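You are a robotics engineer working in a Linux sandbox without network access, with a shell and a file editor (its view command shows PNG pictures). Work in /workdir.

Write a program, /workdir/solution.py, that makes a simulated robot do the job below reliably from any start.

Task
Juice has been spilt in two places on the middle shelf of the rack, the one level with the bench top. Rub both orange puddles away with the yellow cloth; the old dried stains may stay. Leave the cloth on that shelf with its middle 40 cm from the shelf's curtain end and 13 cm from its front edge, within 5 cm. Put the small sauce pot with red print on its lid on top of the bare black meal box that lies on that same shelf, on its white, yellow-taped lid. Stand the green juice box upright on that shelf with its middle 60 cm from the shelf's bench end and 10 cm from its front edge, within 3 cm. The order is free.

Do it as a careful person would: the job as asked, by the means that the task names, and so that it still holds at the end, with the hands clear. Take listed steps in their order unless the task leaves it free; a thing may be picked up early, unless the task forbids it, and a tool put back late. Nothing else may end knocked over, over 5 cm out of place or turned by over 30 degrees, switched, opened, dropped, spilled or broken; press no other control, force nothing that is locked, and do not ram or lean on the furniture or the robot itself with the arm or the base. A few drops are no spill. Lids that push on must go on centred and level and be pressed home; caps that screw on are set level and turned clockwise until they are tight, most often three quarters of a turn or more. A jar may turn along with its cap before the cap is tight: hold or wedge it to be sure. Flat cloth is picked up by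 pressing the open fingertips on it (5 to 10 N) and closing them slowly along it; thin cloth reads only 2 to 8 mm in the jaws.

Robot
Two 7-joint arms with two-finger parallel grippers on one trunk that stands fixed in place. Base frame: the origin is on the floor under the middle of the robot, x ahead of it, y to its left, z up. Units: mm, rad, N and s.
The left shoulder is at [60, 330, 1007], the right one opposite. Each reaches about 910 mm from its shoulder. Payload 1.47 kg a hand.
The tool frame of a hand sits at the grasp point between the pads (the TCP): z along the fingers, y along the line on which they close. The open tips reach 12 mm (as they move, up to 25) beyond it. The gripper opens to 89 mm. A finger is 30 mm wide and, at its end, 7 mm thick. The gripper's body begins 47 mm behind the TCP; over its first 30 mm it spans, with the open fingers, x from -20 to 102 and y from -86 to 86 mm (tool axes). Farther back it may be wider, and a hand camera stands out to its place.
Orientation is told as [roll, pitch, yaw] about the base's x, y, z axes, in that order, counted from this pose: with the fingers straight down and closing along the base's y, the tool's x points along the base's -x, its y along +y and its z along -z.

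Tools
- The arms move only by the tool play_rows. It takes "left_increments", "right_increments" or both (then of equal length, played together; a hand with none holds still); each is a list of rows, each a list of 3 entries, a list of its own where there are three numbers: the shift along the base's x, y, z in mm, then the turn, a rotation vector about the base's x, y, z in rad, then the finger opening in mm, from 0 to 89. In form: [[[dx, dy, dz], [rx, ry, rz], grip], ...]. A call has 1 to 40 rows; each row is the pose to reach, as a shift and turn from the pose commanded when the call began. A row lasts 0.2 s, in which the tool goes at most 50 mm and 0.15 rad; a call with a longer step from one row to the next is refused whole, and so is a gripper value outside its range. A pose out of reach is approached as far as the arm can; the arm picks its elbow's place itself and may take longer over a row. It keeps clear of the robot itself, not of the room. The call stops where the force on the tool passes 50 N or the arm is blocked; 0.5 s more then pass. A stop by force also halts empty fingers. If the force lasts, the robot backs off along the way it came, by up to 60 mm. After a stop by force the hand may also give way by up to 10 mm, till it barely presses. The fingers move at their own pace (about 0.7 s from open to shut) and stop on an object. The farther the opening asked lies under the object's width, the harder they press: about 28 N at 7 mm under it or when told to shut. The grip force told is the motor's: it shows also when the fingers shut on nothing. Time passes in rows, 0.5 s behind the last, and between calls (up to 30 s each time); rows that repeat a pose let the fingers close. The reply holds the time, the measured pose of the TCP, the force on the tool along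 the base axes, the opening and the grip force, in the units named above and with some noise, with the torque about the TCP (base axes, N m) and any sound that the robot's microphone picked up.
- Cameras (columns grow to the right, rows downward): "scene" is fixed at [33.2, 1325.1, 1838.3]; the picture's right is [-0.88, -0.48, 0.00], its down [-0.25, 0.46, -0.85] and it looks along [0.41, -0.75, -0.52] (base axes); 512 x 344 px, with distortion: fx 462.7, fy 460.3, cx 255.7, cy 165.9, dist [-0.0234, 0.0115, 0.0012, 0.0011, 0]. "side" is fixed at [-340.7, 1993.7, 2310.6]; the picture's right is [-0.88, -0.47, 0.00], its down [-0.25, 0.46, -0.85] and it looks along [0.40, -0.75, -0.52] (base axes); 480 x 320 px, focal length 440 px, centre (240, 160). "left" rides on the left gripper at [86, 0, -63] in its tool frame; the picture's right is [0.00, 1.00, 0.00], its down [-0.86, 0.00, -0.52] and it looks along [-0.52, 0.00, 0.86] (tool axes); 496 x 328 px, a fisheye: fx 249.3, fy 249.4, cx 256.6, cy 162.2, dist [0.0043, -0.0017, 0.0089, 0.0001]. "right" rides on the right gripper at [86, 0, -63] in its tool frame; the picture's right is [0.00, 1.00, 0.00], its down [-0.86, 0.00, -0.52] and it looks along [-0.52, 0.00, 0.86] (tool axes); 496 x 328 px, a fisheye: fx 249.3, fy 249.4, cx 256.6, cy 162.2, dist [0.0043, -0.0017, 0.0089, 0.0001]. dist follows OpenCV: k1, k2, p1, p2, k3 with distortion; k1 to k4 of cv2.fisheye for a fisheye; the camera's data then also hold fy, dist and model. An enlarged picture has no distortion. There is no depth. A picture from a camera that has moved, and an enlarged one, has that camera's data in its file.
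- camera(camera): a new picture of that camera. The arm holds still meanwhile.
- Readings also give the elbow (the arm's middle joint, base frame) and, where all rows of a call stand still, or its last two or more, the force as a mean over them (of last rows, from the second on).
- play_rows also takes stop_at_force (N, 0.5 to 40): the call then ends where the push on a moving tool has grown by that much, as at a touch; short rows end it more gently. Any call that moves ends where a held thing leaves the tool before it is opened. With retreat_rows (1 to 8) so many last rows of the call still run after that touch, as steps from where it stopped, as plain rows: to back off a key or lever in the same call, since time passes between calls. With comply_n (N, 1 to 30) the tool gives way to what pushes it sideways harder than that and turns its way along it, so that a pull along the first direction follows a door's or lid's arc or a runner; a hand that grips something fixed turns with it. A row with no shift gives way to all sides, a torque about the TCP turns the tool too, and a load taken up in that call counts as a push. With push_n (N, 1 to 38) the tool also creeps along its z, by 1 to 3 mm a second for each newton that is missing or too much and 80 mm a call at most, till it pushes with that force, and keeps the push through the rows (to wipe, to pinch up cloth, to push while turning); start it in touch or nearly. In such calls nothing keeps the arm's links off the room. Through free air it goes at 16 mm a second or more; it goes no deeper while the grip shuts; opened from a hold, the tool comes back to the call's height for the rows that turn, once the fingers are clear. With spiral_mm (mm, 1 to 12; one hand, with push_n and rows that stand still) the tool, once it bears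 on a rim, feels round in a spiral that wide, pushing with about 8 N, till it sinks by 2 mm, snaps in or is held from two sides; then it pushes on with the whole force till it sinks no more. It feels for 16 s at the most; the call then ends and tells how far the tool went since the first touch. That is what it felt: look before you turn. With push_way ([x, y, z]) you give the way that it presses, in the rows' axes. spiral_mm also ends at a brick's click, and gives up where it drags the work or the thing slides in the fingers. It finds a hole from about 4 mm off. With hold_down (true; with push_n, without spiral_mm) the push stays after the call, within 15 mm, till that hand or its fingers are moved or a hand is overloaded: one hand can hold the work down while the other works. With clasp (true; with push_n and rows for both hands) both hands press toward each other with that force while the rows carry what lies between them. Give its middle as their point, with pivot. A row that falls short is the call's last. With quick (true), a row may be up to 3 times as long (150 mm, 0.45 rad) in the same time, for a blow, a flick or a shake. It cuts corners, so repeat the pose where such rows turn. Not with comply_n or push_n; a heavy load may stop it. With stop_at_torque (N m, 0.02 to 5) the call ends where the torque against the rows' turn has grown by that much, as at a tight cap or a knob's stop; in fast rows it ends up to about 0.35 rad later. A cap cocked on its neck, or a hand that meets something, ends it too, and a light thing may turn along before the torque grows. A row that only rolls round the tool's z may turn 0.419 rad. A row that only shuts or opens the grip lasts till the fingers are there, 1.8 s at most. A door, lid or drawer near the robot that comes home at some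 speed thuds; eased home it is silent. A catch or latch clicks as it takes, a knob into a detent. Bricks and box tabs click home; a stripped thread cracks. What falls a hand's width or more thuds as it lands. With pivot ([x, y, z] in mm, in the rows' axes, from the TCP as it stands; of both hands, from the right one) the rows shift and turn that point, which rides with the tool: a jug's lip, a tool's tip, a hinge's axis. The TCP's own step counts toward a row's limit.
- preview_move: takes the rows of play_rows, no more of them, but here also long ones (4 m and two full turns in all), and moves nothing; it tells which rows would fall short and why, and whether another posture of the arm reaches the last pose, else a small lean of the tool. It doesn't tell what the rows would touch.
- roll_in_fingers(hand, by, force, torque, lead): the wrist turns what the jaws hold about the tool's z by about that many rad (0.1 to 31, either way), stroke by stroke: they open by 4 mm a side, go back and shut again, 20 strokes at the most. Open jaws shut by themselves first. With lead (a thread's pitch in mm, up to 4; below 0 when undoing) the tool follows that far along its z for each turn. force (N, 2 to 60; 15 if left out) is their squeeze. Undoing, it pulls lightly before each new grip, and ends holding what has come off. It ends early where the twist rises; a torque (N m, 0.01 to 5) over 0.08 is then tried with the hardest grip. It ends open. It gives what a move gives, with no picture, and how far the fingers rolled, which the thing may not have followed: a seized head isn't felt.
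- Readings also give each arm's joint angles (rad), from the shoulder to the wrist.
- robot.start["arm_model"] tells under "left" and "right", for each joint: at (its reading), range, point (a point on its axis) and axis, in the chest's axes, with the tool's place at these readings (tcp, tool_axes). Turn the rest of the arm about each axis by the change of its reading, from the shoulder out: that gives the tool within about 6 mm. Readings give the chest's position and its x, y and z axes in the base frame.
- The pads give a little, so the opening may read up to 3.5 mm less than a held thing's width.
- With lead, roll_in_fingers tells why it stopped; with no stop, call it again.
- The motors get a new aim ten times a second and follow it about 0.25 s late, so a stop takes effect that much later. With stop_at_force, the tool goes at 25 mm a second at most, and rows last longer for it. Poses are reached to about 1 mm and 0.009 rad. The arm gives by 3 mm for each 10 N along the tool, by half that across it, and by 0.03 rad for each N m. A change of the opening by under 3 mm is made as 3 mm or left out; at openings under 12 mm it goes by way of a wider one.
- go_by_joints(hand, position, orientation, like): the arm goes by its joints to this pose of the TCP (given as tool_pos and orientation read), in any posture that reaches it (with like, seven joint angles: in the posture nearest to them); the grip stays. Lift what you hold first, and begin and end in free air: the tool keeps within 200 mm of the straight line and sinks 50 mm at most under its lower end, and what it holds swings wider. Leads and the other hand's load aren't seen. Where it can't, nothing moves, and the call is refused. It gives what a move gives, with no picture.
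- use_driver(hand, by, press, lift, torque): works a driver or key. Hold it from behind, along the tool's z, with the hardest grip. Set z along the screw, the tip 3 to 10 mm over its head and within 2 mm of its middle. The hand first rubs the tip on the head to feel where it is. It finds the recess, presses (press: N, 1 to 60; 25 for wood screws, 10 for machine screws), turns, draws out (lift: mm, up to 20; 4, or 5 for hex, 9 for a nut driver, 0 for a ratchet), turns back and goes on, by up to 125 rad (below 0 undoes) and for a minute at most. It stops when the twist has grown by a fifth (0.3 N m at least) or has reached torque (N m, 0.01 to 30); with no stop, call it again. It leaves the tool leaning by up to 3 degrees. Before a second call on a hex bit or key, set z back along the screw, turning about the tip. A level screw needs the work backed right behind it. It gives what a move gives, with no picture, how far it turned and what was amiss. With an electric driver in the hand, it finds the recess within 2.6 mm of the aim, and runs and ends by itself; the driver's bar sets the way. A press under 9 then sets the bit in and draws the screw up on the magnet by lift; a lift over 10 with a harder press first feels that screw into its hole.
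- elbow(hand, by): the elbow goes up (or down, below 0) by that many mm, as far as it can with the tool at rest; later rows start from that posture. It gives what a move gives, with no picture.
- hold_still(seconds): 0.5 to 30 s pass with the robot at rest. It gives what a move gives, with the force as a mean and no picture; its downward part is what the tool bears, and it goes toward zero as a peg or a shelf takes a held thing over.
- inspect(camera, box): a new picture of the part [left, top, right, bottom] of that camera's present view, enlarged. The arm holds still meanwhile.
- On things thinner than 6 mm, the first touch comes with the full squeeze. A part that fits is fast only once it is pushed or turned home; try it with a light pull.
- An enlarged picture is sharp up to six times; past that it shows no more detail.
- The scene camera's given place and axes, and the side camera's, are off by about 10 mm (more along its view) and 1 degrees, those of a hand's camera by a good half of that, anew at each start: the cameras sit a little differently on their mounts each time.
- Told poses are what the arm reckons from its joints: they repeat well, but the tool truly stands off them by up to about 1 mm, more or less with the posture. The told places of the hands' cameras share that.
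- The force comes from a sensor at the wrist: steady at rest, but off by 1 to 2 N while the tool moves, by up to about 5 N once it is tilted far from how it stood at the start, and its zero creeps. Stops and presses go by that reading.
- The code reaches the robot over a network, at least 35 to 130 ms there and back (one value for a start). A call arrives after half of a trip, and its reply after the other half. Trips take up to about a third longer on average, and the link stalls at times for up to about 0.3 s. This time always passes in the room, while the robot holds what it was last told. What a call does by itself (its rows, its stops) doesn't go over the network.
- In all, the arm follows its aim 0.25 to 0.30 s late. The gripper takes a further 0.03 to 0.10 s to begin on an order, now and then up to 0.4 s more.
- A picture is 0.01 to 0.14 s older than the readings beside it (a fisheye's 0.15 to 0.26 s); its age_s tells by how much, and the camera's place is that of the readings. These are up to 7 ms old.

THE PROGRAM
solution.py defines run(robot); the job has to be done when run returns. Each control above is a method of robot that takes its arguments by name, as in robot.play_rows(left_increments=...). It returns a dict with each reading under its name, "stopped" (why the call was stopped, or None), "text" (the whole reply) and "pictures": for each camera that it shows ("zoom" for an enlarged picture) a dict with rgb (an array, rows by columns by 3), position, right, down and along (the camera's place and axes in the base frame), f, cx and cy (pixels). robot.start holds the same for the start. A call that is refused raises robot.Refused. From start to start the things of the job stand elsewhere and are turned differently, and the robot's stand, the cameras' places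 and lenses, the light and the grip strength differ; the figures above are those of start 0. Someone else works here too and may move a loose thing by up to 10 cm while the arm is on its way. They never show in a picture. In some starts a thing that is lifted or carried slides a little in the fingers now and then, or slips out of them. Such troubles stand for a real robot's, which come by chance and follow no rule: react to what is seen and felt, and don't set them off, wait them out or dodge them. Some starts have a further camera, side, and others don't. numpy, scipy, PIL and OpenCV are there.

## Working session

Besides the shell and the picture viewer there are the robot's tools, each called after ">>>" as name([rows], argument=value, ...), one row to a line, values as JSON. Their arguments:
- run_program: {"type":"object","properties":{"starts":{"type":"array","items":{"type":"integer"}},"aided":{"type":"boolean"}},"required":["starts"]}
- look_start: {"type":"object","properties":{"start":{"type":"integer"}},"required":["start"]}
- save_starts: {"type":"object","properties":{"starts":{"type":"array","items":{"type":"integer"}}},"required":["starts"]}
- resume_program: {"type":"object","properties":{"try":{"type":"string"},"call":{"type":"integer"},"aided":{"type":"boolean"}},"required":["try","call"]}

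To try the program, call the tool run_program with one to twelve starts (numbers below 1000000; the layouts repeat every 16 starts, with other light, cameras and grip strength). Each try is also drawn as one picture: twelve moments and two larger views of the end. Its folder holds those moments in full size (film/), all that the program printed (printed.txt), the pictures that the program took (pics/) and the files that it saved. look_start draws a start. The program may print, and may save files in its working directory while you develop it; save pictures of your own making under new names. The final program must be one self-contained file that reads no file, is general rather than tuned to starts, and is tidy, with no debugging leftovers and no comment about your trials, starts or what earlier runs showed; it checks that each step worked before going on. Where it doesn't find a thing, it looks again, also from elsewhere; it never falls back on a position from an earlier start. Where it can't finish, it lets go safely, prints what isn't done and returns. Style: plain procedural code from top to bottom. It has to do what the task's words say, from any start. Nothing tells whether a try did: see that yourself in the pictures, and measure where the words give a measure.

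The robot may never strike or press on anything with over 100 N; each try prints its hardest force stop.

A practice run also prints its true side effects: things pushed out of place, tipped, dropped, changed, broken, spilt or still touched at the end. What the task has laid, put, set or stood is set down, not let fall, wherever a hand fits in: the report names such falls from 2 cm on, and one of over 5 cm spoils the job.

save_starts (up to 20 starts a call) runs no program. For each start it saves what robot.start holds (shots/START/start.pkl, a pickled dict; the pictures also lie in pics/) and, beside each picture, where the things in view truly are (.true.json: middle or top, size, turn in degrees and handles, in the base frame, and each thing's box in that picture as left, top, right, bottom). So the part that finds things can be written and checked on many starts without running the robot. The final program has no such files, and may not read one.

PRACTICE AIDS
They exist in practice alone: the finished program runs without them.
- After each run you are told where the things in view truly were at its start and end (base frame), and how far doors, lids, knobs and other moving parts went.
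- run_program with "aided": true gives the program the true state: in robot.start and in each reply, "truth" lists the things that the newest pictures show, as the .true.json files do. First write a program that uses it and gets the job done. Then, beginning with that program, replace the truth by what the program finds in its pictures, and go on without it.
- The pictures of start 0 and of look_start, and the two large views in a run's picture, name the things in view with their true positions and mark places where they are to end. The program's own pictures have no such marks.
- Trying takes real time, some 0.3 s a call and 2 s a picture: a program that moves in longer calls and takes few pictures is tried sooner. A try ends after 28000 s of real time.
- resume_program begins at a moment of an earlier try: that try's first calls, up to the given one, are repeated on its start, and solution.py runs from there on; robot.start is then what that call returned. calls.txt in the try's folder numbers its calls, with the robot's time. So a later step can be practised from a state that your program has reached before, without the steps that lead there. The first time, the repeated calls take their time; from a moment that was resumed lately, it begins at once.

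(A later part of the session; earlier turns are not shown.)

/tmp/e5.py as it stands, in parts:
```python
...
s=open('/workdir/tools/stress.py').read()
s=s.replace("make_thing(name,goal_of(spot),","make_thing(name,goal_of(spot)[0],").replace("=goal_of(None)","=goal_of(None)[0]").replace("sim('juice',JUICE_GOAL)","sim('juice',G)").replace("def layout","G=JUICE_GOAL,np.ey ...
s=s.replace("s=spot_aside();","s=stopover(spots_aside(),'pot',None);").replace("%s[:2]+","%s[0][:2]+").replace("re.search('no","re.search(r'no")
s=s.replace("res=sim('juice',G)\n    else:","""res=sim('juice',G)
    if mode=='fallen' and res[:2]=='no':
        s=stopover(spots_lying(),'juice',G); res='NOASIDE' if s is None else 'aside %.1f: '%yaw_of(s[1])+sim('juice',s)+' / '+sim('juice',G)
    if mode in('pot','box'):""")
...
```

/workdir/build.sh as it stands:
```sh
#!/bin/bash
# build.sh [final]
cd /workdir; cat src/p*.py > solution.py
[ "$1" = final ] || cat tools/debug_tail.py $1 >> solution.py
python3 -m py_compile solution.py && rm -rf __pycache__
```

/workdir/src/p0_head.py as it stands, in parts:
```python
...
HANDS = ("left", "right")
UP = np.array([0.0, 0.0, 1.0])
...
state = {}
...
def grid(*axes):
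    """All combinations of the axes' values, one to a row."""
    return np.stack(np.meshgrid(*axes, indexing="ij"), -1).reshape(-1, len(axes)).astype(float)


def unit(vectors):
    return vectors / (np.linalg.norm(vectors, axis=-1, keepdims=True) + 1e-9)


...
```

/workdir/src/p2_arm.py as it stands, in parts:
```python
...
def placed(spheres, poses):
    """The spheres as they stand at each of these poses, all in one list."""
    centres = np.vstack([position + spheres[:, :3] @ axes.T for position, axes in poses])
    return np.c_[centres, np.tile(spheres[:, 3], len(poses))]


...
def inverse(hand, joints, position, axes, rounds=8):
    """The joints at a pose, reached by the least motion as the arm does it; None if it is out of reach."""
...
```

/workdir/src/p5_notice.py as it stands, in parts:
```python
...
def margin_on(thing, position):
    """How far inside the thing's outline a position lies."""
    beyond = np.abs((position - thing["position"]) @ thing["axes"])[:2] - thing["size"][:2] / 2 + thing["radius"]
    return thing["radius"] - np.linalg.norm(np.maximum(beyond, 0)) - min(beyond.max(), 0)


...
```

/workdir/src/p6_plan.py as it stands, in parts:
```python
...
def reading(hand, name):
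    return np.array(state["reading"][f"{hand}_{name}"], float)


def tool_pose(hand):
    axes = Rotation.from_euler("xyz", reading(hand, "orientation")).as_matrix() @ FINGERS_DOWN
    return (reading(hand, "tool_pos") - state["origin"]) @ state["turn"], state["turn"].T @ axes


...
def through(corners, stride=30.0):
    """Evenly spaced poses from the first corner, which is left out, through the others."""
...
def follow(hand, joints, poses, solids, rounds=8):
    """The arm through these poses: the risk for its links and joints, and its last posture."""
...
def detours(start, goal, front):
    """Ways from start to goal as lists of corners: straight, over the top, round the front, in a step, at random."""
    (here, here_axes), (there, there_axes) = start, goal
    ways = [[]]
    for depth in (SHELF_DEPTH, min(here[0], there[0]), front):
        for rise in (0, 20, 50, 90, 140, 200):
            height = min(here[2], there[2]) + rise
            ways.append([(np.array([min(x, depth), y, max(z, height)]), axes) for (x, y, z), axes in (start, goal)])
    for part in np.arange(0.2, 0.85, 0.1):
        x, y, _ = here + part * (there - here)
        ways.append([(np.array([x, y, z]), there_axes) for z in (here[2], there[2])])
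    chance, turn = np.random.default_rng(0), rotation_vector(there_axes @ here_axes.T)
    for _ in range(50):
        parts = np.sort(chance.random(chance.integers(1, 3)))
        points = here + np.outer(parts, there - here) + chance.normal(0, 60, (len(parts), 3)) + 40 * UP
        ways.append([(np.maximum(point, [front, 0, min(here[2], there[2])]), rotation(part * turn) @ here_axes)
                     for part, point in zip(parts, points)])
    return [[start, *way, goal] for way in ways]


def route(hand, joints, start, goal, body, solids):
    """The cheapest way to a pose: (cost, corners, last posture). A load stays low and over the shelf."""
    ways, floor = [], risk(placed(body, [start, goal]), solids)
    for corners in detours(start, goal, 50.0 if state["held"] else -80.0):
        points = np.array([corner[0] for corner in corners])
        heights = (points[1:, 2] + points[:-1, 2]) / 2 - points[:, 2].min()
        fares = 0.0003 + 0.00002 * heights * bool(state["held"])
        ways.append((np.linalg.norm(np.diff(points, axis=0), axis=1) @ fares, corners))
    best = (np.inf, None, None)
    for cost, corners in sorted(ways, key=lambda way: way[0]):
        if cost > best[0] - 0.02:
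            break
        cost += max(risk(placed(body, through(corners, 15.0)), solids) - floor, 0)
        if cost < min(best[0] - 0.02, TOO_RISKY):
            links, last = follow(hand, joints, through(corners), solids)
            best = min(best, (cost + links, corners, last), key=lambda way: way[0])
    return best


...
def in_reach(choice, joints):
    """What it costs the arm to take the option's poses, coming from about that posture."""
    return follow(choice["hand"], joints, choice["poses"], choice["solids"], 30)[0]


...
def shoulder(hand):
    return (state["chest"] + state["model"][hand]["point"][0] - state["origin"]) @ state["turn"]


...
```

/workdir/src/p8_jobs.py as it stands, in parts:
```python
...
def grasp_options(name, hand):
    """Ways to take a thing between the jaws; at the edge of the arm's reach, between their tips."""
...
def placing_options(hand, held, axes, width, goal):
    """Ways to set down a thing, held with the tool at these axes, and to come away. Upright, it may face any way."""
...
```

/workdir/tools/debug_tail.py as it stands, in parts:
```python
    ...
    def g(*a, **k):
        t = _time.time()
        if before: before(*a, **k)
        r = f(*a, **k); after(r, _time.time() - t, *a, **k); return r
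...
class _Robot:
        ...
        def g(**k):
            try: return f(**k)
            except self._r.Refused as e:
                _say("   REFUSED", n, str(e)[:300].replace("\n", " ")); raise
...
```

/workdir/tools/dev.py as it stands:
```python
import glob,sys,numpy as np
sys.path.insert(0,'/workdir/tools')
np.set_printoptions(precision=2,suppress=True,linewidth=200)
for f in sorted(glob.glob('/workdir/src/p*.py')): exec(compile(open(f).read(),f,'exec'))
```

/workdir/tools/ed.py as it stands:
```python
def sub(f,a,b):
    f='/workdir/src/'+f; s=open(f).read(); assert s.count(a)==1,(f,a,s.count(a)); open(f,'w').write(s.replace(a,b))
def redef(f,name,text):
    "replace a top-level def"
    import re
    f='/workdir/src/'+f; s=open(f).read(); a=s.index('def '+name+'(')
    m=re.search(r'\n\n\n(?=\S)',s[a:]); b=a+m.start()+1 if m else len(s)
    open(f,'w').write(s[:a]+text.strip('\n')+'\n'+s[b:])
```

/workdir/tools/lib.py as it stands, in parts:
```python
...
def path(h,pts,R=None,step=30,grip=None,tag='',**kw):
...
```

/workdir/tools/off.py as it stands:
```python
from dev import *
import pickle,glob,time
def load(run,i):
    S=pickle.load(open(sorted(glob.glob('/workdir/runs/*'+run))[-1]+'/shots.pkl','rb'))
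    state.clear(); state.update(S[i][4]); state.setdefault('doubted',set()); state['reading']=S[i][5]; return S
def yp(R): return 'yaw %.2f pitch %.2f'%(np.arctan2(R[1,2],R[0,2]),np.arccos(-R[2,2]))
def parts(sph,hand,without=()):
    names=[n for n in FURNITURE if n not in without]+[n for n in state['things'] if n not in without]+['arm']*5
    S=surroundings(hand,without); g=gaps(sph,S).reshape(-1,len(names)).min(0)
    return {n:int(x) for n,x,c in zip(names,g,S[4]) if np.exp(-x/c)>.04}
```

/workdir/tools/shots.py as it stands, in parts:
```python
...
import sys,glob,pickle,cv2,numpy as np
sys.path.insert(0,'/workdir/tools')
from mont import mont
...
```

```bash
cd /workdir && cat > tools/t_route.py <<'EOF'
from off import *
import pickle
for run in ['020_start41','020_start61','020_start65','020_start66','020_start77','020_start85','020_start100','020_start98','013_start80','013_start83','013_start88','014_start92']:
    S=pickle.load(open('/workdir/runs/'+run+'/shots.pkl','rb'))
    i=next(i for i,s in enumerate(S) if s[4]['held'] and s[4]['held'][0]=='pot')
    load(run,i); hand=S[i][0]; p,R=tool_pose(hand); drop=state['things']['pot']['position'][2]-16
    start=(p-drop*UP,R); joints=inverse(hand,reading(hand,'joint angles'),*start,30)
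    c=state['last']['meal box']; goal=(np.append(np.maximum(c[:2]+[-40,0],30),50),np.eye(3))
    opts=sorted(placing_options(hand,state['held'],R,54.,goal),key=lambda o:o['cost'])[:3]
    res=[]
    for o in opts:
        cost,way,_=route(hand,joints,start,o['corners'][0],o['body'],o['solids'])
        res.append((cost+o['cost'],way))
    cost,way=min(res,key=lambda r:r[0])
    if way is None: print(run,'NO WAY'); continue
    P=np.array([q[0]+q[1]@state['held'][1] for q in through(way,3.)])
    box=state['things']['meal box']
    high=sum(1 for f in P if f[2]>45 and margin_on(box,f)<5)*3
    print(run,'cost %.2f'%cost,'high over bare %d of %d mm'%(high,3*len(P)),'max z %.0f'%P[:,2].max(),[w[0].round().tolist() for w in way])
EOF
cd tools && python3 t_route.py
```

```text
020_start41 cost 0.74 high over bare 300 of 534 mm max z 66 [[323.0, 538.0, 47.0], [65.0, 538.0, 97.0], [65.0, 273.0, 97.0], [65.0, 273.0, 97.0]]
020_start61 cost 0.32 high over bare 108 of 327 mm max z 66 [[47.0, 472.0, 48.0], [61.0, 335.0, 48.0], [61.0, 335.0, 98.0], [75.0, 199.0, 98.0]]
020_start65 cost 0.39 high over bare 111 of 306 mm max z 73 [[296.0, 328.0, 50.0], [90.0, 262.0, 106.0], [80.0, 182.0, 100.0]]
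020_start66 cost 0.31 high over bare 96 of 216 mm max z 66 [[154.0, 103.0, 49.0], [138.0, 131.0, 49.0], [138.0, 131.0, 99.0], [75.0, 246.0, 99.0]]
020_start77 cost 0.32 high over bare 108 of 327 mm max z 66 [[48.0, 473.0, 49.0], [61.0, 337.0, 49.0], [61.0, 337.0, 99.0], [74.0, 201.0, 99.0]]
020_start85 cost 0.29 high over bare 93 of 204 mm max z 66 [[179.0, 199.0, 49.0], [179.0, 199.0, 99.0], [30.0, 205.0, 99.0], [30.0, 205.0, 99.0]]
020_start100 cost 0.95 high over bare 204 of 429 mm max z 121 [[362.0, 495.0, 48.0], [363.0, 409.0, 92.0], [197.0, 284.0, 153.0], [116.0, 334.0, 98.0]]
020_start98 cost 0.31 high over bare 96 of 216 mm max z 66 [[153.0, 101.0, 50.0], [137.0, 130.0, 50.0], [137.0, 130.0, 100.0], [74.0, 244.0, 100.0]]
013_start80 cost 0.10 high over bare 0 of 72 mm max z 66 [[79.0, 340.0, 48.0], [50.0, 340.0, 68.0], [40.0, 341.0, 98.0], [40.0, 341.0, 98.0]]
013_start83 cost 0.10 high over bare 0 of 78 mm max z 66 [[69.0, 227.0, 48.0], [50.0, 227.0, 48.0], [30.0, 226.0, 98.0], [30.0, 226.0, 98.0]]
013_start88 cost 0.10 high over bare 0 of 78 mm max z 66 [[85.0, 278.0, 49.0], [50.0, 278.0, 69.0], [45.0, 278.0, 99.0], [45.0, 278.0, 99.0]]
014_start92 cost 0.26 high over bare 90 of 228 mm max z 66 [[40.0, 166.0, 49.0], [37.0, 218.0, 49.0], [37.0, 218.0, 99.0], [29.0, 339.0, 99.0]]
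```

```bash
cd /workdir && cat > /tmp/e2.py <<'EOF'
import sys; sys.path.insert(0,'/workdir/tools')
from ed import *
sub('p6_plan.py','def route(hand','''def kept_low(corners, before):
    """A rising way, made level, with one step up that lies so far before its end."""
    (start, _), (end, axes) = corners[0], corners[-1]
    level = corners[:1] + [(np.append(position[:2], start[2]), turn) for position, turn in corners[1:-1]
                           if np.linalg.norm((position - end)[:2]) > before]
    back = (level[-1][0] - end) * [1, 1, 0]
    step = end + unit(back) * min(before, np.linalg.norm(back))
    return level + [(np.append(step[:2], start[2]), axes), (step, axes), corners[-1]]


def route(hand''')
sub('p6_plan.py','''    for corners in detours(start, goal, 50.0 if state["held"] else -80.0):
''','''    candidates = detours(start, goal, 50.0 if state["held"] else -80.0)
    if state["held"] and goal[0][2] > start[0][2] + 25:
        candidates += [kept_low(corners, before) for corners in candidates for before in (110, 135, 160)]
    for corners in candidates:
''')
EOF
python3 /tmp/e2.py; cd tools; sed -i "s/    res=\[\]/    res=[]; t0=time.time()/; s/print(run,'cost %.2f'%cost,/print(run,'%.1fs cost %.2f'%(time.time()-t0,cost),/" t_route.py; python3 t_route.py
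```

```text
020_start41 6.1s cost 0.59 high over bare 108 of 579 mm max z 66 [[323.0, 538.0, 47.0], [65.0, 538.0, 47.0], [65.0, 433.0, 47.0], [65.0, 433.0, 97.0], [65.0, 273.0, 97.0]]
020_start61 1.4s cost 0.32 high over bare 105 of 330 mm max z 66 [[47.0, 472.0, 48.0], [61.0, 335.0, 48.0], [61.0, 335.0, 48.0], [61.0, 334.0, 48.0], [61.0, 334.0, 98.0], [75.0, 199.0, 98.0]]
020_start65 1.6s cost 0.34 high over bare 84 of 339 mm max z 66 [[296.0, 328.0, 50.0], [157.0, 301.0, 50.0], [154.0, 295.0, 50.0], [154.0, 295.0, 100.0], [80.0, 182.0, 100.0]]
020_start66 3.1s cost 0.31 high over bare 96 of 216 mm max z 66 [[154.0, 103.0, 49.0], [138.0, 131.0, 49.0], [138.0, 131.0, 99.0], [75.0, 246.0, 99.0]]
020_start77 1.3s cost 0.32 high over bare 105 of 330 mm max z 66 [[48.0, 473.0, 49.0], [61.0, 337.0, 49.0], [61.0, 337.0, 49.0], [61.0, 336.0, 49.0], [61.0, 336.0, 99.0], [74.0, 201.0, 99.0]]
020_start85 3.0s cost 0.28 high over bare 78 of 201 mm max z 66 [[179.0, 199.0, 49.0], [165.0, 200.0, 49.0], [165.0, 200.0, 99.0], [30.0, 205.0, 99.0]]
020_start100 4.0s cost 0.95 high over bare 204 of 429 mm max z 121 [[362.0, 495.0, 48.0], [363.0, 409.0, 92.0], [197.0, 284.0, 153.0], [116.0, 334.0, 98.0]]
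020_start98 2.9s cost 0.31 high over bare 96 of 216 mm max z 66 [[153.0, 101.0, 50.0], [137.0, 130.0, 50.0], [137.0, 130.0, 100.0], [74.0, 244.0, 100.0]]
013_start80 0.1s cost 0.10 high over bare 0 of 72 mm max z 66 [[79.0, 340.0, 48.0], [50.0, 340.0, 68.0], [40.0, 341.0, 98.0], [40.0, 341.0, 98.0]]
013_start83 0.1s cost 0.10 high over bare 0 of 78 mm max z 66 [[69.0, 227.0, 48.0], [50.0, 227.0, 48.0], [30.0, 226.0, 98.0], [30.0, 226.0, 98.0]]
013_start88 0.1s cost 0.10 high over bare 0 of 78 mm max z 66 [[85.0, 278.0, 49.0], [50.0, 278.0, 69.0], [45.0, 278.0, 99.0], [45.0, 278.0, 99.0]]
014_start92 0.9s cost 0.26 high over bare 90 of 228 mm max z 66 [[40.0, 166.0, 49.0], [37.0, 218.0, 49.0], [37.0, 218.0, 99.0], [29.0, 339.0, 99.0]]
```

```bash
cd /workdir && cat > /tmp/e3.py <<'EOF'
import sys; sys.path.insert(0,'/workdir/tools')
from ed import *
sub('p6_plan.py','''    for part in np.arange(0.2, 0.85, 0.1):
''','''    for depth, aside in grid([min(here[0], there[0]), front], [-100, -50, 50, 100]):
        ways.append([(here + [0, aside, 0], here_axes), (np.array([depth, here[1] + aside, here[2]]), here_axes),
                     (np.array([depth, there[1], there[2]]), there_axes)])
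    for part in np.arange(0.2, 0.85, 0.1):
''')
sub('p6_plan.py','''"""Ways from start to goal as lists of corners: straight, over the top, round the front, in a step, at random."""''','''"""Ways from start to goal as lists of corners: straight, above, round the front, aside, in a step, at random."""''')
EOF
python3 /tmp/e3.py; cd tools; python3 t_route.py | cut -c1-230
```

```text
020_start41 7.5s cost 0.50 high over bare 108 of 681 mm max z 66 [[323.0, 538.0, 47.0], [323.0, 588.0, 47.0], [65.0, 588.0, 47.0], [65.0, 433.0, 47.0], [65.0, 433.0, 97.0], [65.0, 273.0, 97.0]]
020_start61 1.4s cost 0.32 high over bare 105 of 330 mm max z 66 [[47.0, 472.0, 48.0], [61.0, 335.0, 48.0], [61.0, 335.0, 48.0], [61.0, 334.0, 48.0], [61.0, 334.0, 98.0], [75.0, 199.0, 98.0]]
020_start65 2.1s cost 0.34 high over bare 84 of 339 mm max z 66 [[296.0, 328.0, 50.0], [157.0, 301.0, 50.0], [154.0, 295.0, 50.0], [154.0, 295.0, 100.0], [80.0, 182.0, 100.0]]
020_start66 4.8s cost 0.31 high over bare 96 of 216 mm max z 66 [[154.0, 103.0, 49.0], [138.0, 131.0, 49.0], [138.0, 131.0, 99.0], [75.0, 246.0, 99.0]]
020_start77 1.6s cost 0.32 high over bare 105 of 330 mm max z 66 [[48.0, 473.0, 49.0], [61.0, 337.0, 49.0], [61.0, 337.0, 49.0], [61.0, 336.0, 49.0], [61.0, 336.0, 99.0], [74.0, 201.0, 99.0]]
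020_start85 4.0s cost 0.28 high over bare 78 of 201 mm max z 66 [[179.0, 199.0, 49.0], [165.0, 200.0, 49.0], [165.0, 200.0, 99.0], [30.0, 205.0, 99.0]]
020_start100 5.4s cost 0.95 high over bare 204 of 429 mm max z 121 [[362.0, 495.0, 48.0], [363.0, 409.0, 92.0], [197.0, 284.0, 153.0], [116.0, 334.0, 98.0]]
020_start98 4.0s cost 0.31 high over bare 96 of 216 mm max z 66 [[153.0, 101.0, 50.0], [137.0, 130.0, 50.0], [137.0, 130.0, 100.0], [74.0, 244.0, 100.0]]
013_start80 0.1s cost 0.10 high over bare 0 of 72 mm max z 66 [[79.0, 340.0, 48.0], [50.0, 340.0, 68.0], [40.0, 341.0, 98.0], [40.0, 341.0, 98.0]]
013_start83 0.1s cost 0.10 high over bare 0 of 78 mm max z 66 [[69.0, 227.0, 48.0], [50.0, 227.0, 48.0], [30.0, 226.0, 98.0], [30.0, 226.0, 98.0]]
013_start88 0.1s cost 0.10 high over bare 0 of 78 mm max z 66 [[85.0, 278.0, 49.0], [50.0, 278.0, 69.0], [45.0, 278.0, 99.0], [45.0, 278.0, 99.0]]
014_start92 1.0s cost 0.26 high over bare 90 of 228 mm max z 66 [[40.0, 166.0, 49.0], [37.0, 218.0, 49.0], [37.0, 218.0, 99.0], [29.0, 339.0, 99.0]]
```

```bash
cd /workdir && grep -v truth runs/020_start100/log.txt | sed -n '/>transfer pot/,/<transfer/p' | cut -c1-200; cat > /tmp/t.py <<'EOF'
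import sys; sys.path.insert(0,'/workdir/tools')
from off import *
run='020_start100'
S=pickle.load(open('/workdir/runs/'+run+'/shots.pkl','rb'))
i=next(i for i,s in enumerate(S) if s[4]['held'] and s[4]['held'][0]=='pot')
load(run,i); hand=S[i][0]; p,R=tool_pose(hand); drop=state['things']['pot']['position'][2]-16
start=(p-drop*UP,R); joints=inverse(hand,reading(hand,'joint angles'),*start,30)
c=state['last']['meal box']; goal=(np.append(np.maximum(c[:2]+[-40,0],30),50),np.eye(3))
print(hand,yp(R),c,state['things']['meal box']['axes'][:2,0])
for o in sorted(placing_options(hand,state['held'],R,54.,goal),key=lambda o:o['cost'])[:6]:
    print(yp(o['corners'][0][1]),o['cost'])
    cost,way,_=route(hand,joints,start,o['corners'][0],o['body'],o['solids']); print('  ',cost,way and [w[0].round().tolist() for w in way])
    for pts in ([[362,395,48],[280,333,48],[280,333,98]],[[362,595,48],[60,595,48],[60,480,48],[60,480,98]]):
        cs=[start]+[(np.array(q,float),R) for q in pts]+[o['corners'][0]]
        print('     ',parts(placed(o['body'],through(cs,15)),hand,['pot']),follow(hand,joints,through(cs),o['solids'])[0])
EOF
python3 /tmp/t.py
```

```text
 77.3  570 >transfer pot
 77.3  575   plan right cost 0.19 total 0.73 [363. 497.  32.] yaw -0.47 pitch 0.85 vias 2 4.0s
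 77.3  575 >pick_up pot
 85.2  591    play l 7 [-150.  959.  251.] yaw -0.01 pitch 0.65 w 88.3 g 0 F [ 1.2 -0.5  1.3]  
 89.4  601    play r 17 [337. 512.  93.] yaw -0.48 pitch 0.85 w 84.0 g 0 F [-0.3  0.4 -0.1]  
 89.4  603   look#7 r p m(156,334,0,160) j(202,458,0,-3) p(361,497,0,0) b(299,133,0,-2) c(128,805,0,7) wet [48]
 91.0  605    play r 2 [347. 505.  73.] yaw -0.47 pitch 0.85 w 84.0 g 0 F [-0.2  0.6  0.1]  
 91.0  607   look#8 r p m(156,334,0,160) j(202,458,0,-3) p(362,496,0,0) b(299,133,0,-2) c(128,805,0,7) wet [48]
 93.9  614    play r 6 [362. 495.  32.] yaw -0.47 pitch 0.85 w 84.0 g 0 F [0.  0.5 0.4] ['stop_at_force'] 
 95.1  617    play r 1 [362. 495.  32.] yaw -0.48 pitch 0.85 w 50.8 g 12 F [-0.2  0.6  0.2]  
 95.1  617 <pick_up True
 95.1  617 >set_down right 54.0
 96.3  621    play r 3 [362. 496.  48.] yaw -0.48 pitch 0.85 w 50.8 g 11 F [-0.1  0.5 -0.1]  
 96.3  621 >sight_box right 54.0
 96.3  621   plan right cost 0.03 total 0.09 [362. 496.  98.] yaw -0.28 pitch 0.85 vias 0 0.0s
 98.0  626    play r 5 [362. 495.  98.] yaw -0.29 pitch 0.85 w 50.8 g 12 F [ 0.1  0.1 -0.3]  
 98.0  627   look#9 r  m(156,334,0,160) j(202,458,0,-3) p(362,495,66,11) b(299,133,0,-2) c(128,805,0,7) wet [48]
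 98.0  629   plan right cost 0.05 total 0.54 [ 96. 414.  98.] yaw 0.01 pitch 0.85 vias 2 1.5s
107.9  653    play r 36 [ 97. 414.  97.] yaw 0.01 pitch 0.85 w 50.8 g 12 F [-0.2  0.5  0.1]  
107.9  655   look#10 r mjb m(156,334,0,160) j(202,461,0,3) p(96,414,66,27) b(299,133,0,-2) c(128,805,0,7) wet [48]
107.9  655 <sight_box True
107.9  655   plan right cost 0.04 total 0.08 [157. 334.  98.] yaw 0.06 pitch 0.85 vias 2 0.0s
111.2  666    play r 10 [157. 335.  98.] yaw 0.07 pitch 0.84 w 50.8 g 12 F [-0.2  0.4 -0.1]  
111.2  668   look#11 r jb m(156,334,0,160) j(202,462,0,1) p(156,335,66,31) b(299,133,0,-2) c(128,805,0,7) wet [48]
114.8  678    play r 11 [157. 335.  82.] yaw 0.07 pitch 0.84 w 51.3 g 12 F [-0.1  0.2  0.2] ['stop_at_force'] stopped in row 10 (right hand): the force on the tool changed by as much as was asked; the
115.8  680    play r 1 [157. 335.  82.] yaw 0.07 pitch 0.84 w 78.0 g 0 F [-0.3  0.5  0.6]  
117.5  685    play r 5 [117. 331. 139.] yaw 0.07 pitch 0.84 w 78.4 g 0 F [-0.3  0.5  0.4]  
117.5  685 <set_down True
119.6  691    play r 5 [-15. 334. 220.] yaw 0.06 pitch 0.90 w 88.8 g 0 F [-0.4  0.4  0.4]  
119.6  693   look#12 r mjpb m(156,334,0,160) j(202,462,0,1) p(158,336,50,31) b(299,133,0,-1) c(128,805,0,7) wet [48]
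119.6  693 <transfer True
right yaw -0.29 pitch 0.85 [155.75 333.9    0.  ] [-0.94  0.34]
yaw -0.08 pitch 0.85 0.044651341711942516
   0.9012294558229087 [[362.0, 495.0, 48.0], [363.0, 409.0, 92.0], [197.0, 284.0, 153.0], [116.0, 334.0, 98.0]]
      {'meal box': 6, 'juice': -4} 0.01567860888638746
      {'meal box': 16} inf
yaw 0.07 pitch 0.85 0.04489334407149906
   0.9078698374738837 [[362.0, 495.0, 48.0], [363.0, 409.0, 92.0], [197.0, 284.0, 153.0], [116.0, 334.0, 98.0]]
      {'meal box': 6, 'juice': -4} 0.01931521366892854
      {'meal box': 16} inf
yaw -0.23 pitch 0.85 0.05022841751620421
   0.8967139527573068 [[362.0, 495.0, 48.0], [363.0, 409.0, 92.0], [197.0, 284.0, 153.0], [116.0, 334.0, 98.0]]
      {'meal box': 6, 'juice': -4} 0.01448761416565355
      {'meal box': 16} inf
yaw 0.22 pitch 0.85 0.05089841147886914
   0.9087086669704622 [[362.0, 495.0, 48.0], [363.0, 409.0, 92.0], [197.0, 284.0, 153.0], [116.0, 334.0, 98.0]]
      {'meal box': 6, 'juice': -4} 0.0190001410223661
      {'meal box': 16} inf
yaw -0.38 pitch 0.85 0.06165105019905463
   0.8893769443765622 [[362.0, 495.0, 48.0], [363.0, 409.0, 92.0], [197.0, 283.0, 153.0], [116.0, 334.0, 98.0]]
      {'meal box': 6, 'juice': -4} 0.013677282477483496
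      {'meal box': 16} inf
yaw 0.37 pitch 0.85 0.06258226183198883
   0.9132036106699104 [[362.0, 495.0, 48.0], [363.0, 409.0, 92.0], [197.0, 284.0, 153.0], [116.0, 334.0, 98.0]]
      {'meal box': 6, 'juice': -4} 0.01675606976604416
      {'meal box': 16} inf
```

```bash
cd /workdir && cat > /tmp/e4.py <<'EOF'
import sys; sys.path.insert(0,'/workdir/tools')
from ed import *
redef('p6_plan.py','kept_low','''
def stepped(corners, before):
    """A rising way made level, but for one step up that lies so far before its end."""
    points = np.array([position for position, _ in corners])
    gone = np.append(0, np.cumsum(np.linalg.norm(np.diff(points[:, :2], axis=0), axis=1)))
    count = max(np.sum(gone < gone[-1] - before), 1)
    step = [np.interp(gone[-1] - before, gone, points[:, k]) for k in (0, 1)], corners[count][1]
    return [(np.append(position[:2], points[0 if k <= count else -1, 2]), axes)
            for k, (position, axes) in enumerate(corners[:count] + [step, step] + corners[count:])]
''')
sub('p6_plan.py','[kept_low(corners, before) for corners in candidates for before in (110, 135, 160)]','[stepped(corners, before) for corners in candidates for before in (115, 140, 170, 1000)]')
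EOF
python3 /tmp/e4.py; cd tools; python3 t_route.py | cut -c1-250
```

```text
020_start41 8.5s cost 0.50 high over bare 87 of 684 mm max z 66 [[323.0, 538.0, 47.0], [323.0, 588.0, 47.0], [65.0, 588.0, 47.0], [65.0, 413.0, 47.0], [65.0, 413.0, 97.0], [65.0, 273.0, 97.0], [65.0, 273.0, 97.0]]
020_start61 0.7s cost 0.30 high over bare 87 of 339 mm max z 66 [[47.0, 472.0, 48.0], [87.0, 381.0, 48.0], [83.0, 314.0, 48.0], [83.0, 314.0, 98.0], [75.0, 199.0, 98.0]]
020_start65 1.7s cost 0.33 high over bare 90 of 324 mm max z 66 [[296.0, 328.0, 50.0], [192.0, 297.0, 50.0], [178.0, 282.0, 50.0], [178.0, 282.0, 100.0], [80.0, 182.0, 100.0]]
020_start66 2.8s cost 0.29 high over bare 105 of 225 mm max z 66 [[154.0, 103.0, 49.0], [151.0, 130.0, 49.0], [151.0, 130.0, 99.0], [151.0, 136.0, 99.0], [75.0, 246.0, 99.0]]
020_start77 0.8s cost 0.30 high over bare 87 of 330 mm max z 66 [[48.0, 473.0, 49.0], [57.0, 422.0, 49.0], [65.0, 316.0, 49.0], [65.0, 316.0, 99.0], [74.0, 201.0, 99.0]]
020_start85 2.0s cost 0.28 high over bare 84 of 207 mm max z 66 [[179.0, 199.0, 49.0], [170.0, 199.0, 49.0], [170.0, 199.0, 99.0], [50.0, 199.0, 99.0], [30.0, 205.0, 99.0], [30.0, 205.0, 99.0]]
020_start100 6.8s cost 0.95 high over bare 204 of 429 mm max z 121 [[362.0, 495.0, 48.0], [363.0, 409.0, 92.0], [197.0, 284.0, 153.0], [116.0, 334.0, 98.0]]
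020_start98 2.7s cost 0.29 high over bare 105 of 225 mm max z 66 [[153.0, 101.0, 50.0], [150.0, 128.0, 50.0], [150.0, 128.0, 100.0], [150.0, 134.0, 100.0], [74.0, 244.0, 100.0]]
013_start80 0.1s cost 0.10 high over bare 0 of 72 mm max z 66 [[79.0, 340.0, 48.0], [50.0, 340.0, 68.0], [40.0, 341.0, 98.0], [40.0, 341.0, 98.0]]
013_start83 0.1s cost 0.10 high over bare 0 of 78 mm max z 66 [[69.0, 227.0, 48.0], [50.0, 227.0, 48.0], [30.0, 226.0, 98.0], [30.0, 226.0, 98.0]]
013_start88 0.1s cost 0.10 high over bare 0 of 78 mm max z 66 [[85.0, 278.0, 49.0], [50.0, 278.0, 69.0], [45.0, 278.0, 99.0], [45.0, 278.0, 99.0]]
014_start92 0.9s cost 0.26 high over bare 90 of 228 mm max z 66 [[40.0, 166.0, 49.0], [37.0, 218.0, 49.0], [37.0, 218.0, 99.0], [29.0, 339.0, 99.0]]
```

```bash
cd /workdir && cat > /tmp/t.py <<'EOF'
import sys; sys.path.insert(0,'/workdir/tools')
from off import *
run='020_start100'
S=pickle.load(open('/workdir/runs/'+run+'/shots.pkl','rb'))
i=next(i for i,s in enumerate(S) if s[4]['held'] and s[4]['held'][0]=='pot')
load(run,i); hand=S[i][0]; p,R=tool_pose(hand); drop=state['things']['pot']['position'][2]-16
start=(p-drop*UP,R); joints=inverse(hand,reading(hand,'joint angles'),*start,30)
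c=state['last']['meal box']; goal=(np.append(np.maximum(c[:2]+[-40,0],30),50),np.eye(3))
print(shoulder('left'),shoulder('right'))
for o in sorted(placing_options(hand,state['held'],R,54.,goal),key=lambda o:o['cost'])[:1]:
    for pts in ([[362,495,98],[330,380,98]],[[362,495,98],[360,350,98]],[[362,495,110],[330,380,110]],[[362,495,98],[300,560,98],[100,560,98]]):
        cs=[start]+[(np.array(q,float),R) for q in pts]+[o['corners'][0]]
        print('     ',parts(placed(o['body'],through(cs,15)),hand,['pot']),follow(hand,joints,through(cs),o['solids'])[0])
load(run,6)
for h in HANDS:
    G=sorted(grasp_options('pot',h),key=lambda o:o['cost']); print(h,len(G),[(round(g['cost'],2),yp(g['corners'][1][1]),round(in_reach(g,state['rest'][h]),2)) for g in G[:5]])
EOF
python3 /tmp/t.py; grep -h -A1 '>transfer pot' runs/*start{4,20,36,52,68}/log.txt | cut -c1-150; python3 tools/brief.py 012_start68; grep -v truth runs/012_start68/log.txt | sed -n '/>set_down/,/<set_down/p' | cut -c1-150 | head -12
```

```text
[-439.49  929.76   98.34] [-440.07  269.76   98.34]
      {'meal box': 16, 'juice': 0} 0.006179929236522692
      {'meal box': 16, 'juice': 15} 0.006158485207322489
      {'meal box': 16, 'juice': 8} 0.007872830118943016
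      {'meal box': 16} 0.005721137632162866
left 68 [(np.float64(0.39), 'yaw -0.64 pitch 1.05', np.float64(0.02)), (np.float64(0.39), 'yaw -0.79 pitch 1.15', inf), (np.float64(0.42), 'yaw -0.79 pitch 1.15', np.float64(0.07)), (np.float64(0.42), 'yaw -0.64 pitch 1.05', np.float64(0.02)), (np.float64(0.44), 'yaw -0.64 pitch 1.15', np.float64(0.08))]
right 300 [(np.float64(0.15), 'yaw -0.32 pitch 0.75', np.float64(0.02)), (np.float64(0.17), 'yaw -0.32 pitch 0.75', np.float64(0.02)), (np.float64(0.19), 'yaw 0.58 pitch 0.65', np.float64(0.01)), (np.float64(0.19), 'yaw 0.73 pitch 0.65', np.float64(0.02)), (np.float64(0.19), 'yaw -0.47 pitch 0.85', np.float64(0.04))]
 29.3   90 >transfer pot
 29.3   90 >pick_up pot
--
 60.2  161 >transfer pot
 60.2  161 >pick_up pot
--
 63.8  173 >transfer pot
 63.8  173 >pick_up pot
--
149.8  786 >transfer pot
149.8  786 >pick_up pot
--
 79.2  463 >transfer pot
 79.2  467   plan right cost 0.20 total 0.77 [367. 494.  32.] yaw -0.33 pitch 0.85 vias 2 3.5s
012_start68 L4 |wipe#4 |pot#7 cost0.77 cost0.90 |0.]#11 END t=158.8 real=609 looks=17 
 99.2  495 >set_down right 54.0
100.5  498    play r 3 [363. 496.  46.] yaw -0.32 pitch 0.85 w 51.4 g 16 F [-2.  -2.5 -1.8]  
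100.5  499   plan right cost 0.06 total 0.90 [156. 332.  96.] yaw -0.39 pitch 0.85 vias 2 1.9s
110.0  517    play r 35 [156. 332.  96.] yaw -0.39 pitch 0.85 w 51.4 g 16 F [-2.1 -2.3 -1.4]  
110.0  518   look#9 r jb m(156,332,0,160) j(204,454,0,-2) p(156,332,66,-4) b(301,139,0,177) c(135,799,0,5) wet [160]
113.5  524    play r 12 [156. 332.  81.] yaw -0.39 pitch 0.85 w 51.4 g 15 F [-2.1 -2.5 -1.3] ['stop_at_force'] stopped in row 11 (right hand): the for
114.8  526    play r 1 [156. 332.  81.] yaw -0.39 pitch 0.85 w 78.4 g 0 F [-2.2 -2.5 -1.3]  
116.4  529    play r 5 [118. 346. 137.] yaw -0.39 pitch 0.85 w 78.4 g 0 F [-2.  -2.7 -1.4]  
116.4  529 <set_down True
128.9  552 >set_down right 48.0 [100. 600.   0.]
130.3  555    play r 4 [202. 458.  90.] yaw 0.06 pitch 1.05 w 45.1 g 17 F [-2.6 -1.6 -2.9]  
130.3  555   plan right cost 0.00 total 0.06 [100. 600.  90.] yaw 0.33 pitch 1.05 vias 2 0.0sgrep: runs/*start4/log.txt: No such file or directory
grep: runs/*start20/log.txt: No such file or directory
grep: runs/*start52/log.txt: No such file or directory
```

```bash
cd /workdir && sed -i 's/\[-100, -50, 50, 100\]/[-150, -100, -50, 50, 100, 150]/' src/p6_plan.py && cd tools && python3 t_route.py | cut -c1-250 | grep -E 'start100|start41'; cd ..; (cd tools; timeout 550 python3 t_all.py 'juice,pot' '020*')
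```

```text
020_start41 8.3s cost 0.50 high over bare 87 of 684 mm max z 66 [[323.0, 538.0, 47.0], [323.0, 588.0, 47.0], [65.0, 588.0, 47.0], [65.0, 413.0, 47.0], [65.0, 413.0, 97.0], [65.0, 273.0, 97.0], [65.0, 273.0, 97.0]]
020_start100 6.5s cost 0.64 high over bare 291 of 465 mm max z 66 [[362.0, 495.0, 48.0], [362.0, 495.0, 48.0], [362.0, 495.0, 98.0], [362.0, 345.0, 98.0], [116.0, 345.0, 98.0], [116.0, 334.0, 98.0], [116.0, 334.0, 98.0]]
== juice upright true 108 [0.73 0.75 0.79 0.85] err [ 2.  6. 11.]
 low  [('020:65', 9, 0.73, 8), ('020:61', 5, 0.74, 3), ('020:66', 20, 0.75, 2), ('020:61', 31, 0.76, 7), ('020:65', 22, 0.77, 2), ('020:100', 11, 0.78, 1)]
 false [('020:65', 21, 0.78, 15), ('020:61', 26, 0.72, 95), ('020:61', 29, 0.67, 44)]
== pot upright true 73 [0.73 0.78 0.82 0.86] err [3. 5. 8.]
 low  [('020:85', 2, 0.73, 5), ('020:41', 3, 0.78, 7), ('020:66', 19, 0.78, 2), ('020:100', 6, 0.8, 1), ('020:41', 17, 0.81, 3), ('020:85', 8, 0.81, 4)]
 false [('020:61', 26, 0.93, 43), ('020:61', 25, 0.86, 29), ('020:61', 30, 0.86, 38), ('020:61', 28, 0.85, 30), ('020:61', 24, 0.84, 29), ('020:61', 27, 0.81, 32), ('020:98', 7, 0.54, 892), ('020:85', 5, 0.52, 790)]
== pot lying true 0 [0. 0. 0. 0.] err [0. 0. 0.]
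 low  []
 false [('020:98', 26, 0.77, 20), ('020:98', 16, 0.76, 20), ('020:98', 24, 0.67, 15), ('020:98', 14, 0.66, 16), ('020:98', 15, 0.66, 16), ('020:98', 25, 0.66, 15), ('020:98', 32, 0.66, 14), ('020:98', 29, 0.65, 16), ('020:98', 20, 0.61, 15)]
```

```bash
cd /workdir && ./build.sh && mkdir -p bak/021 && cp src/* bak/021/
```

```text
(no output)
```

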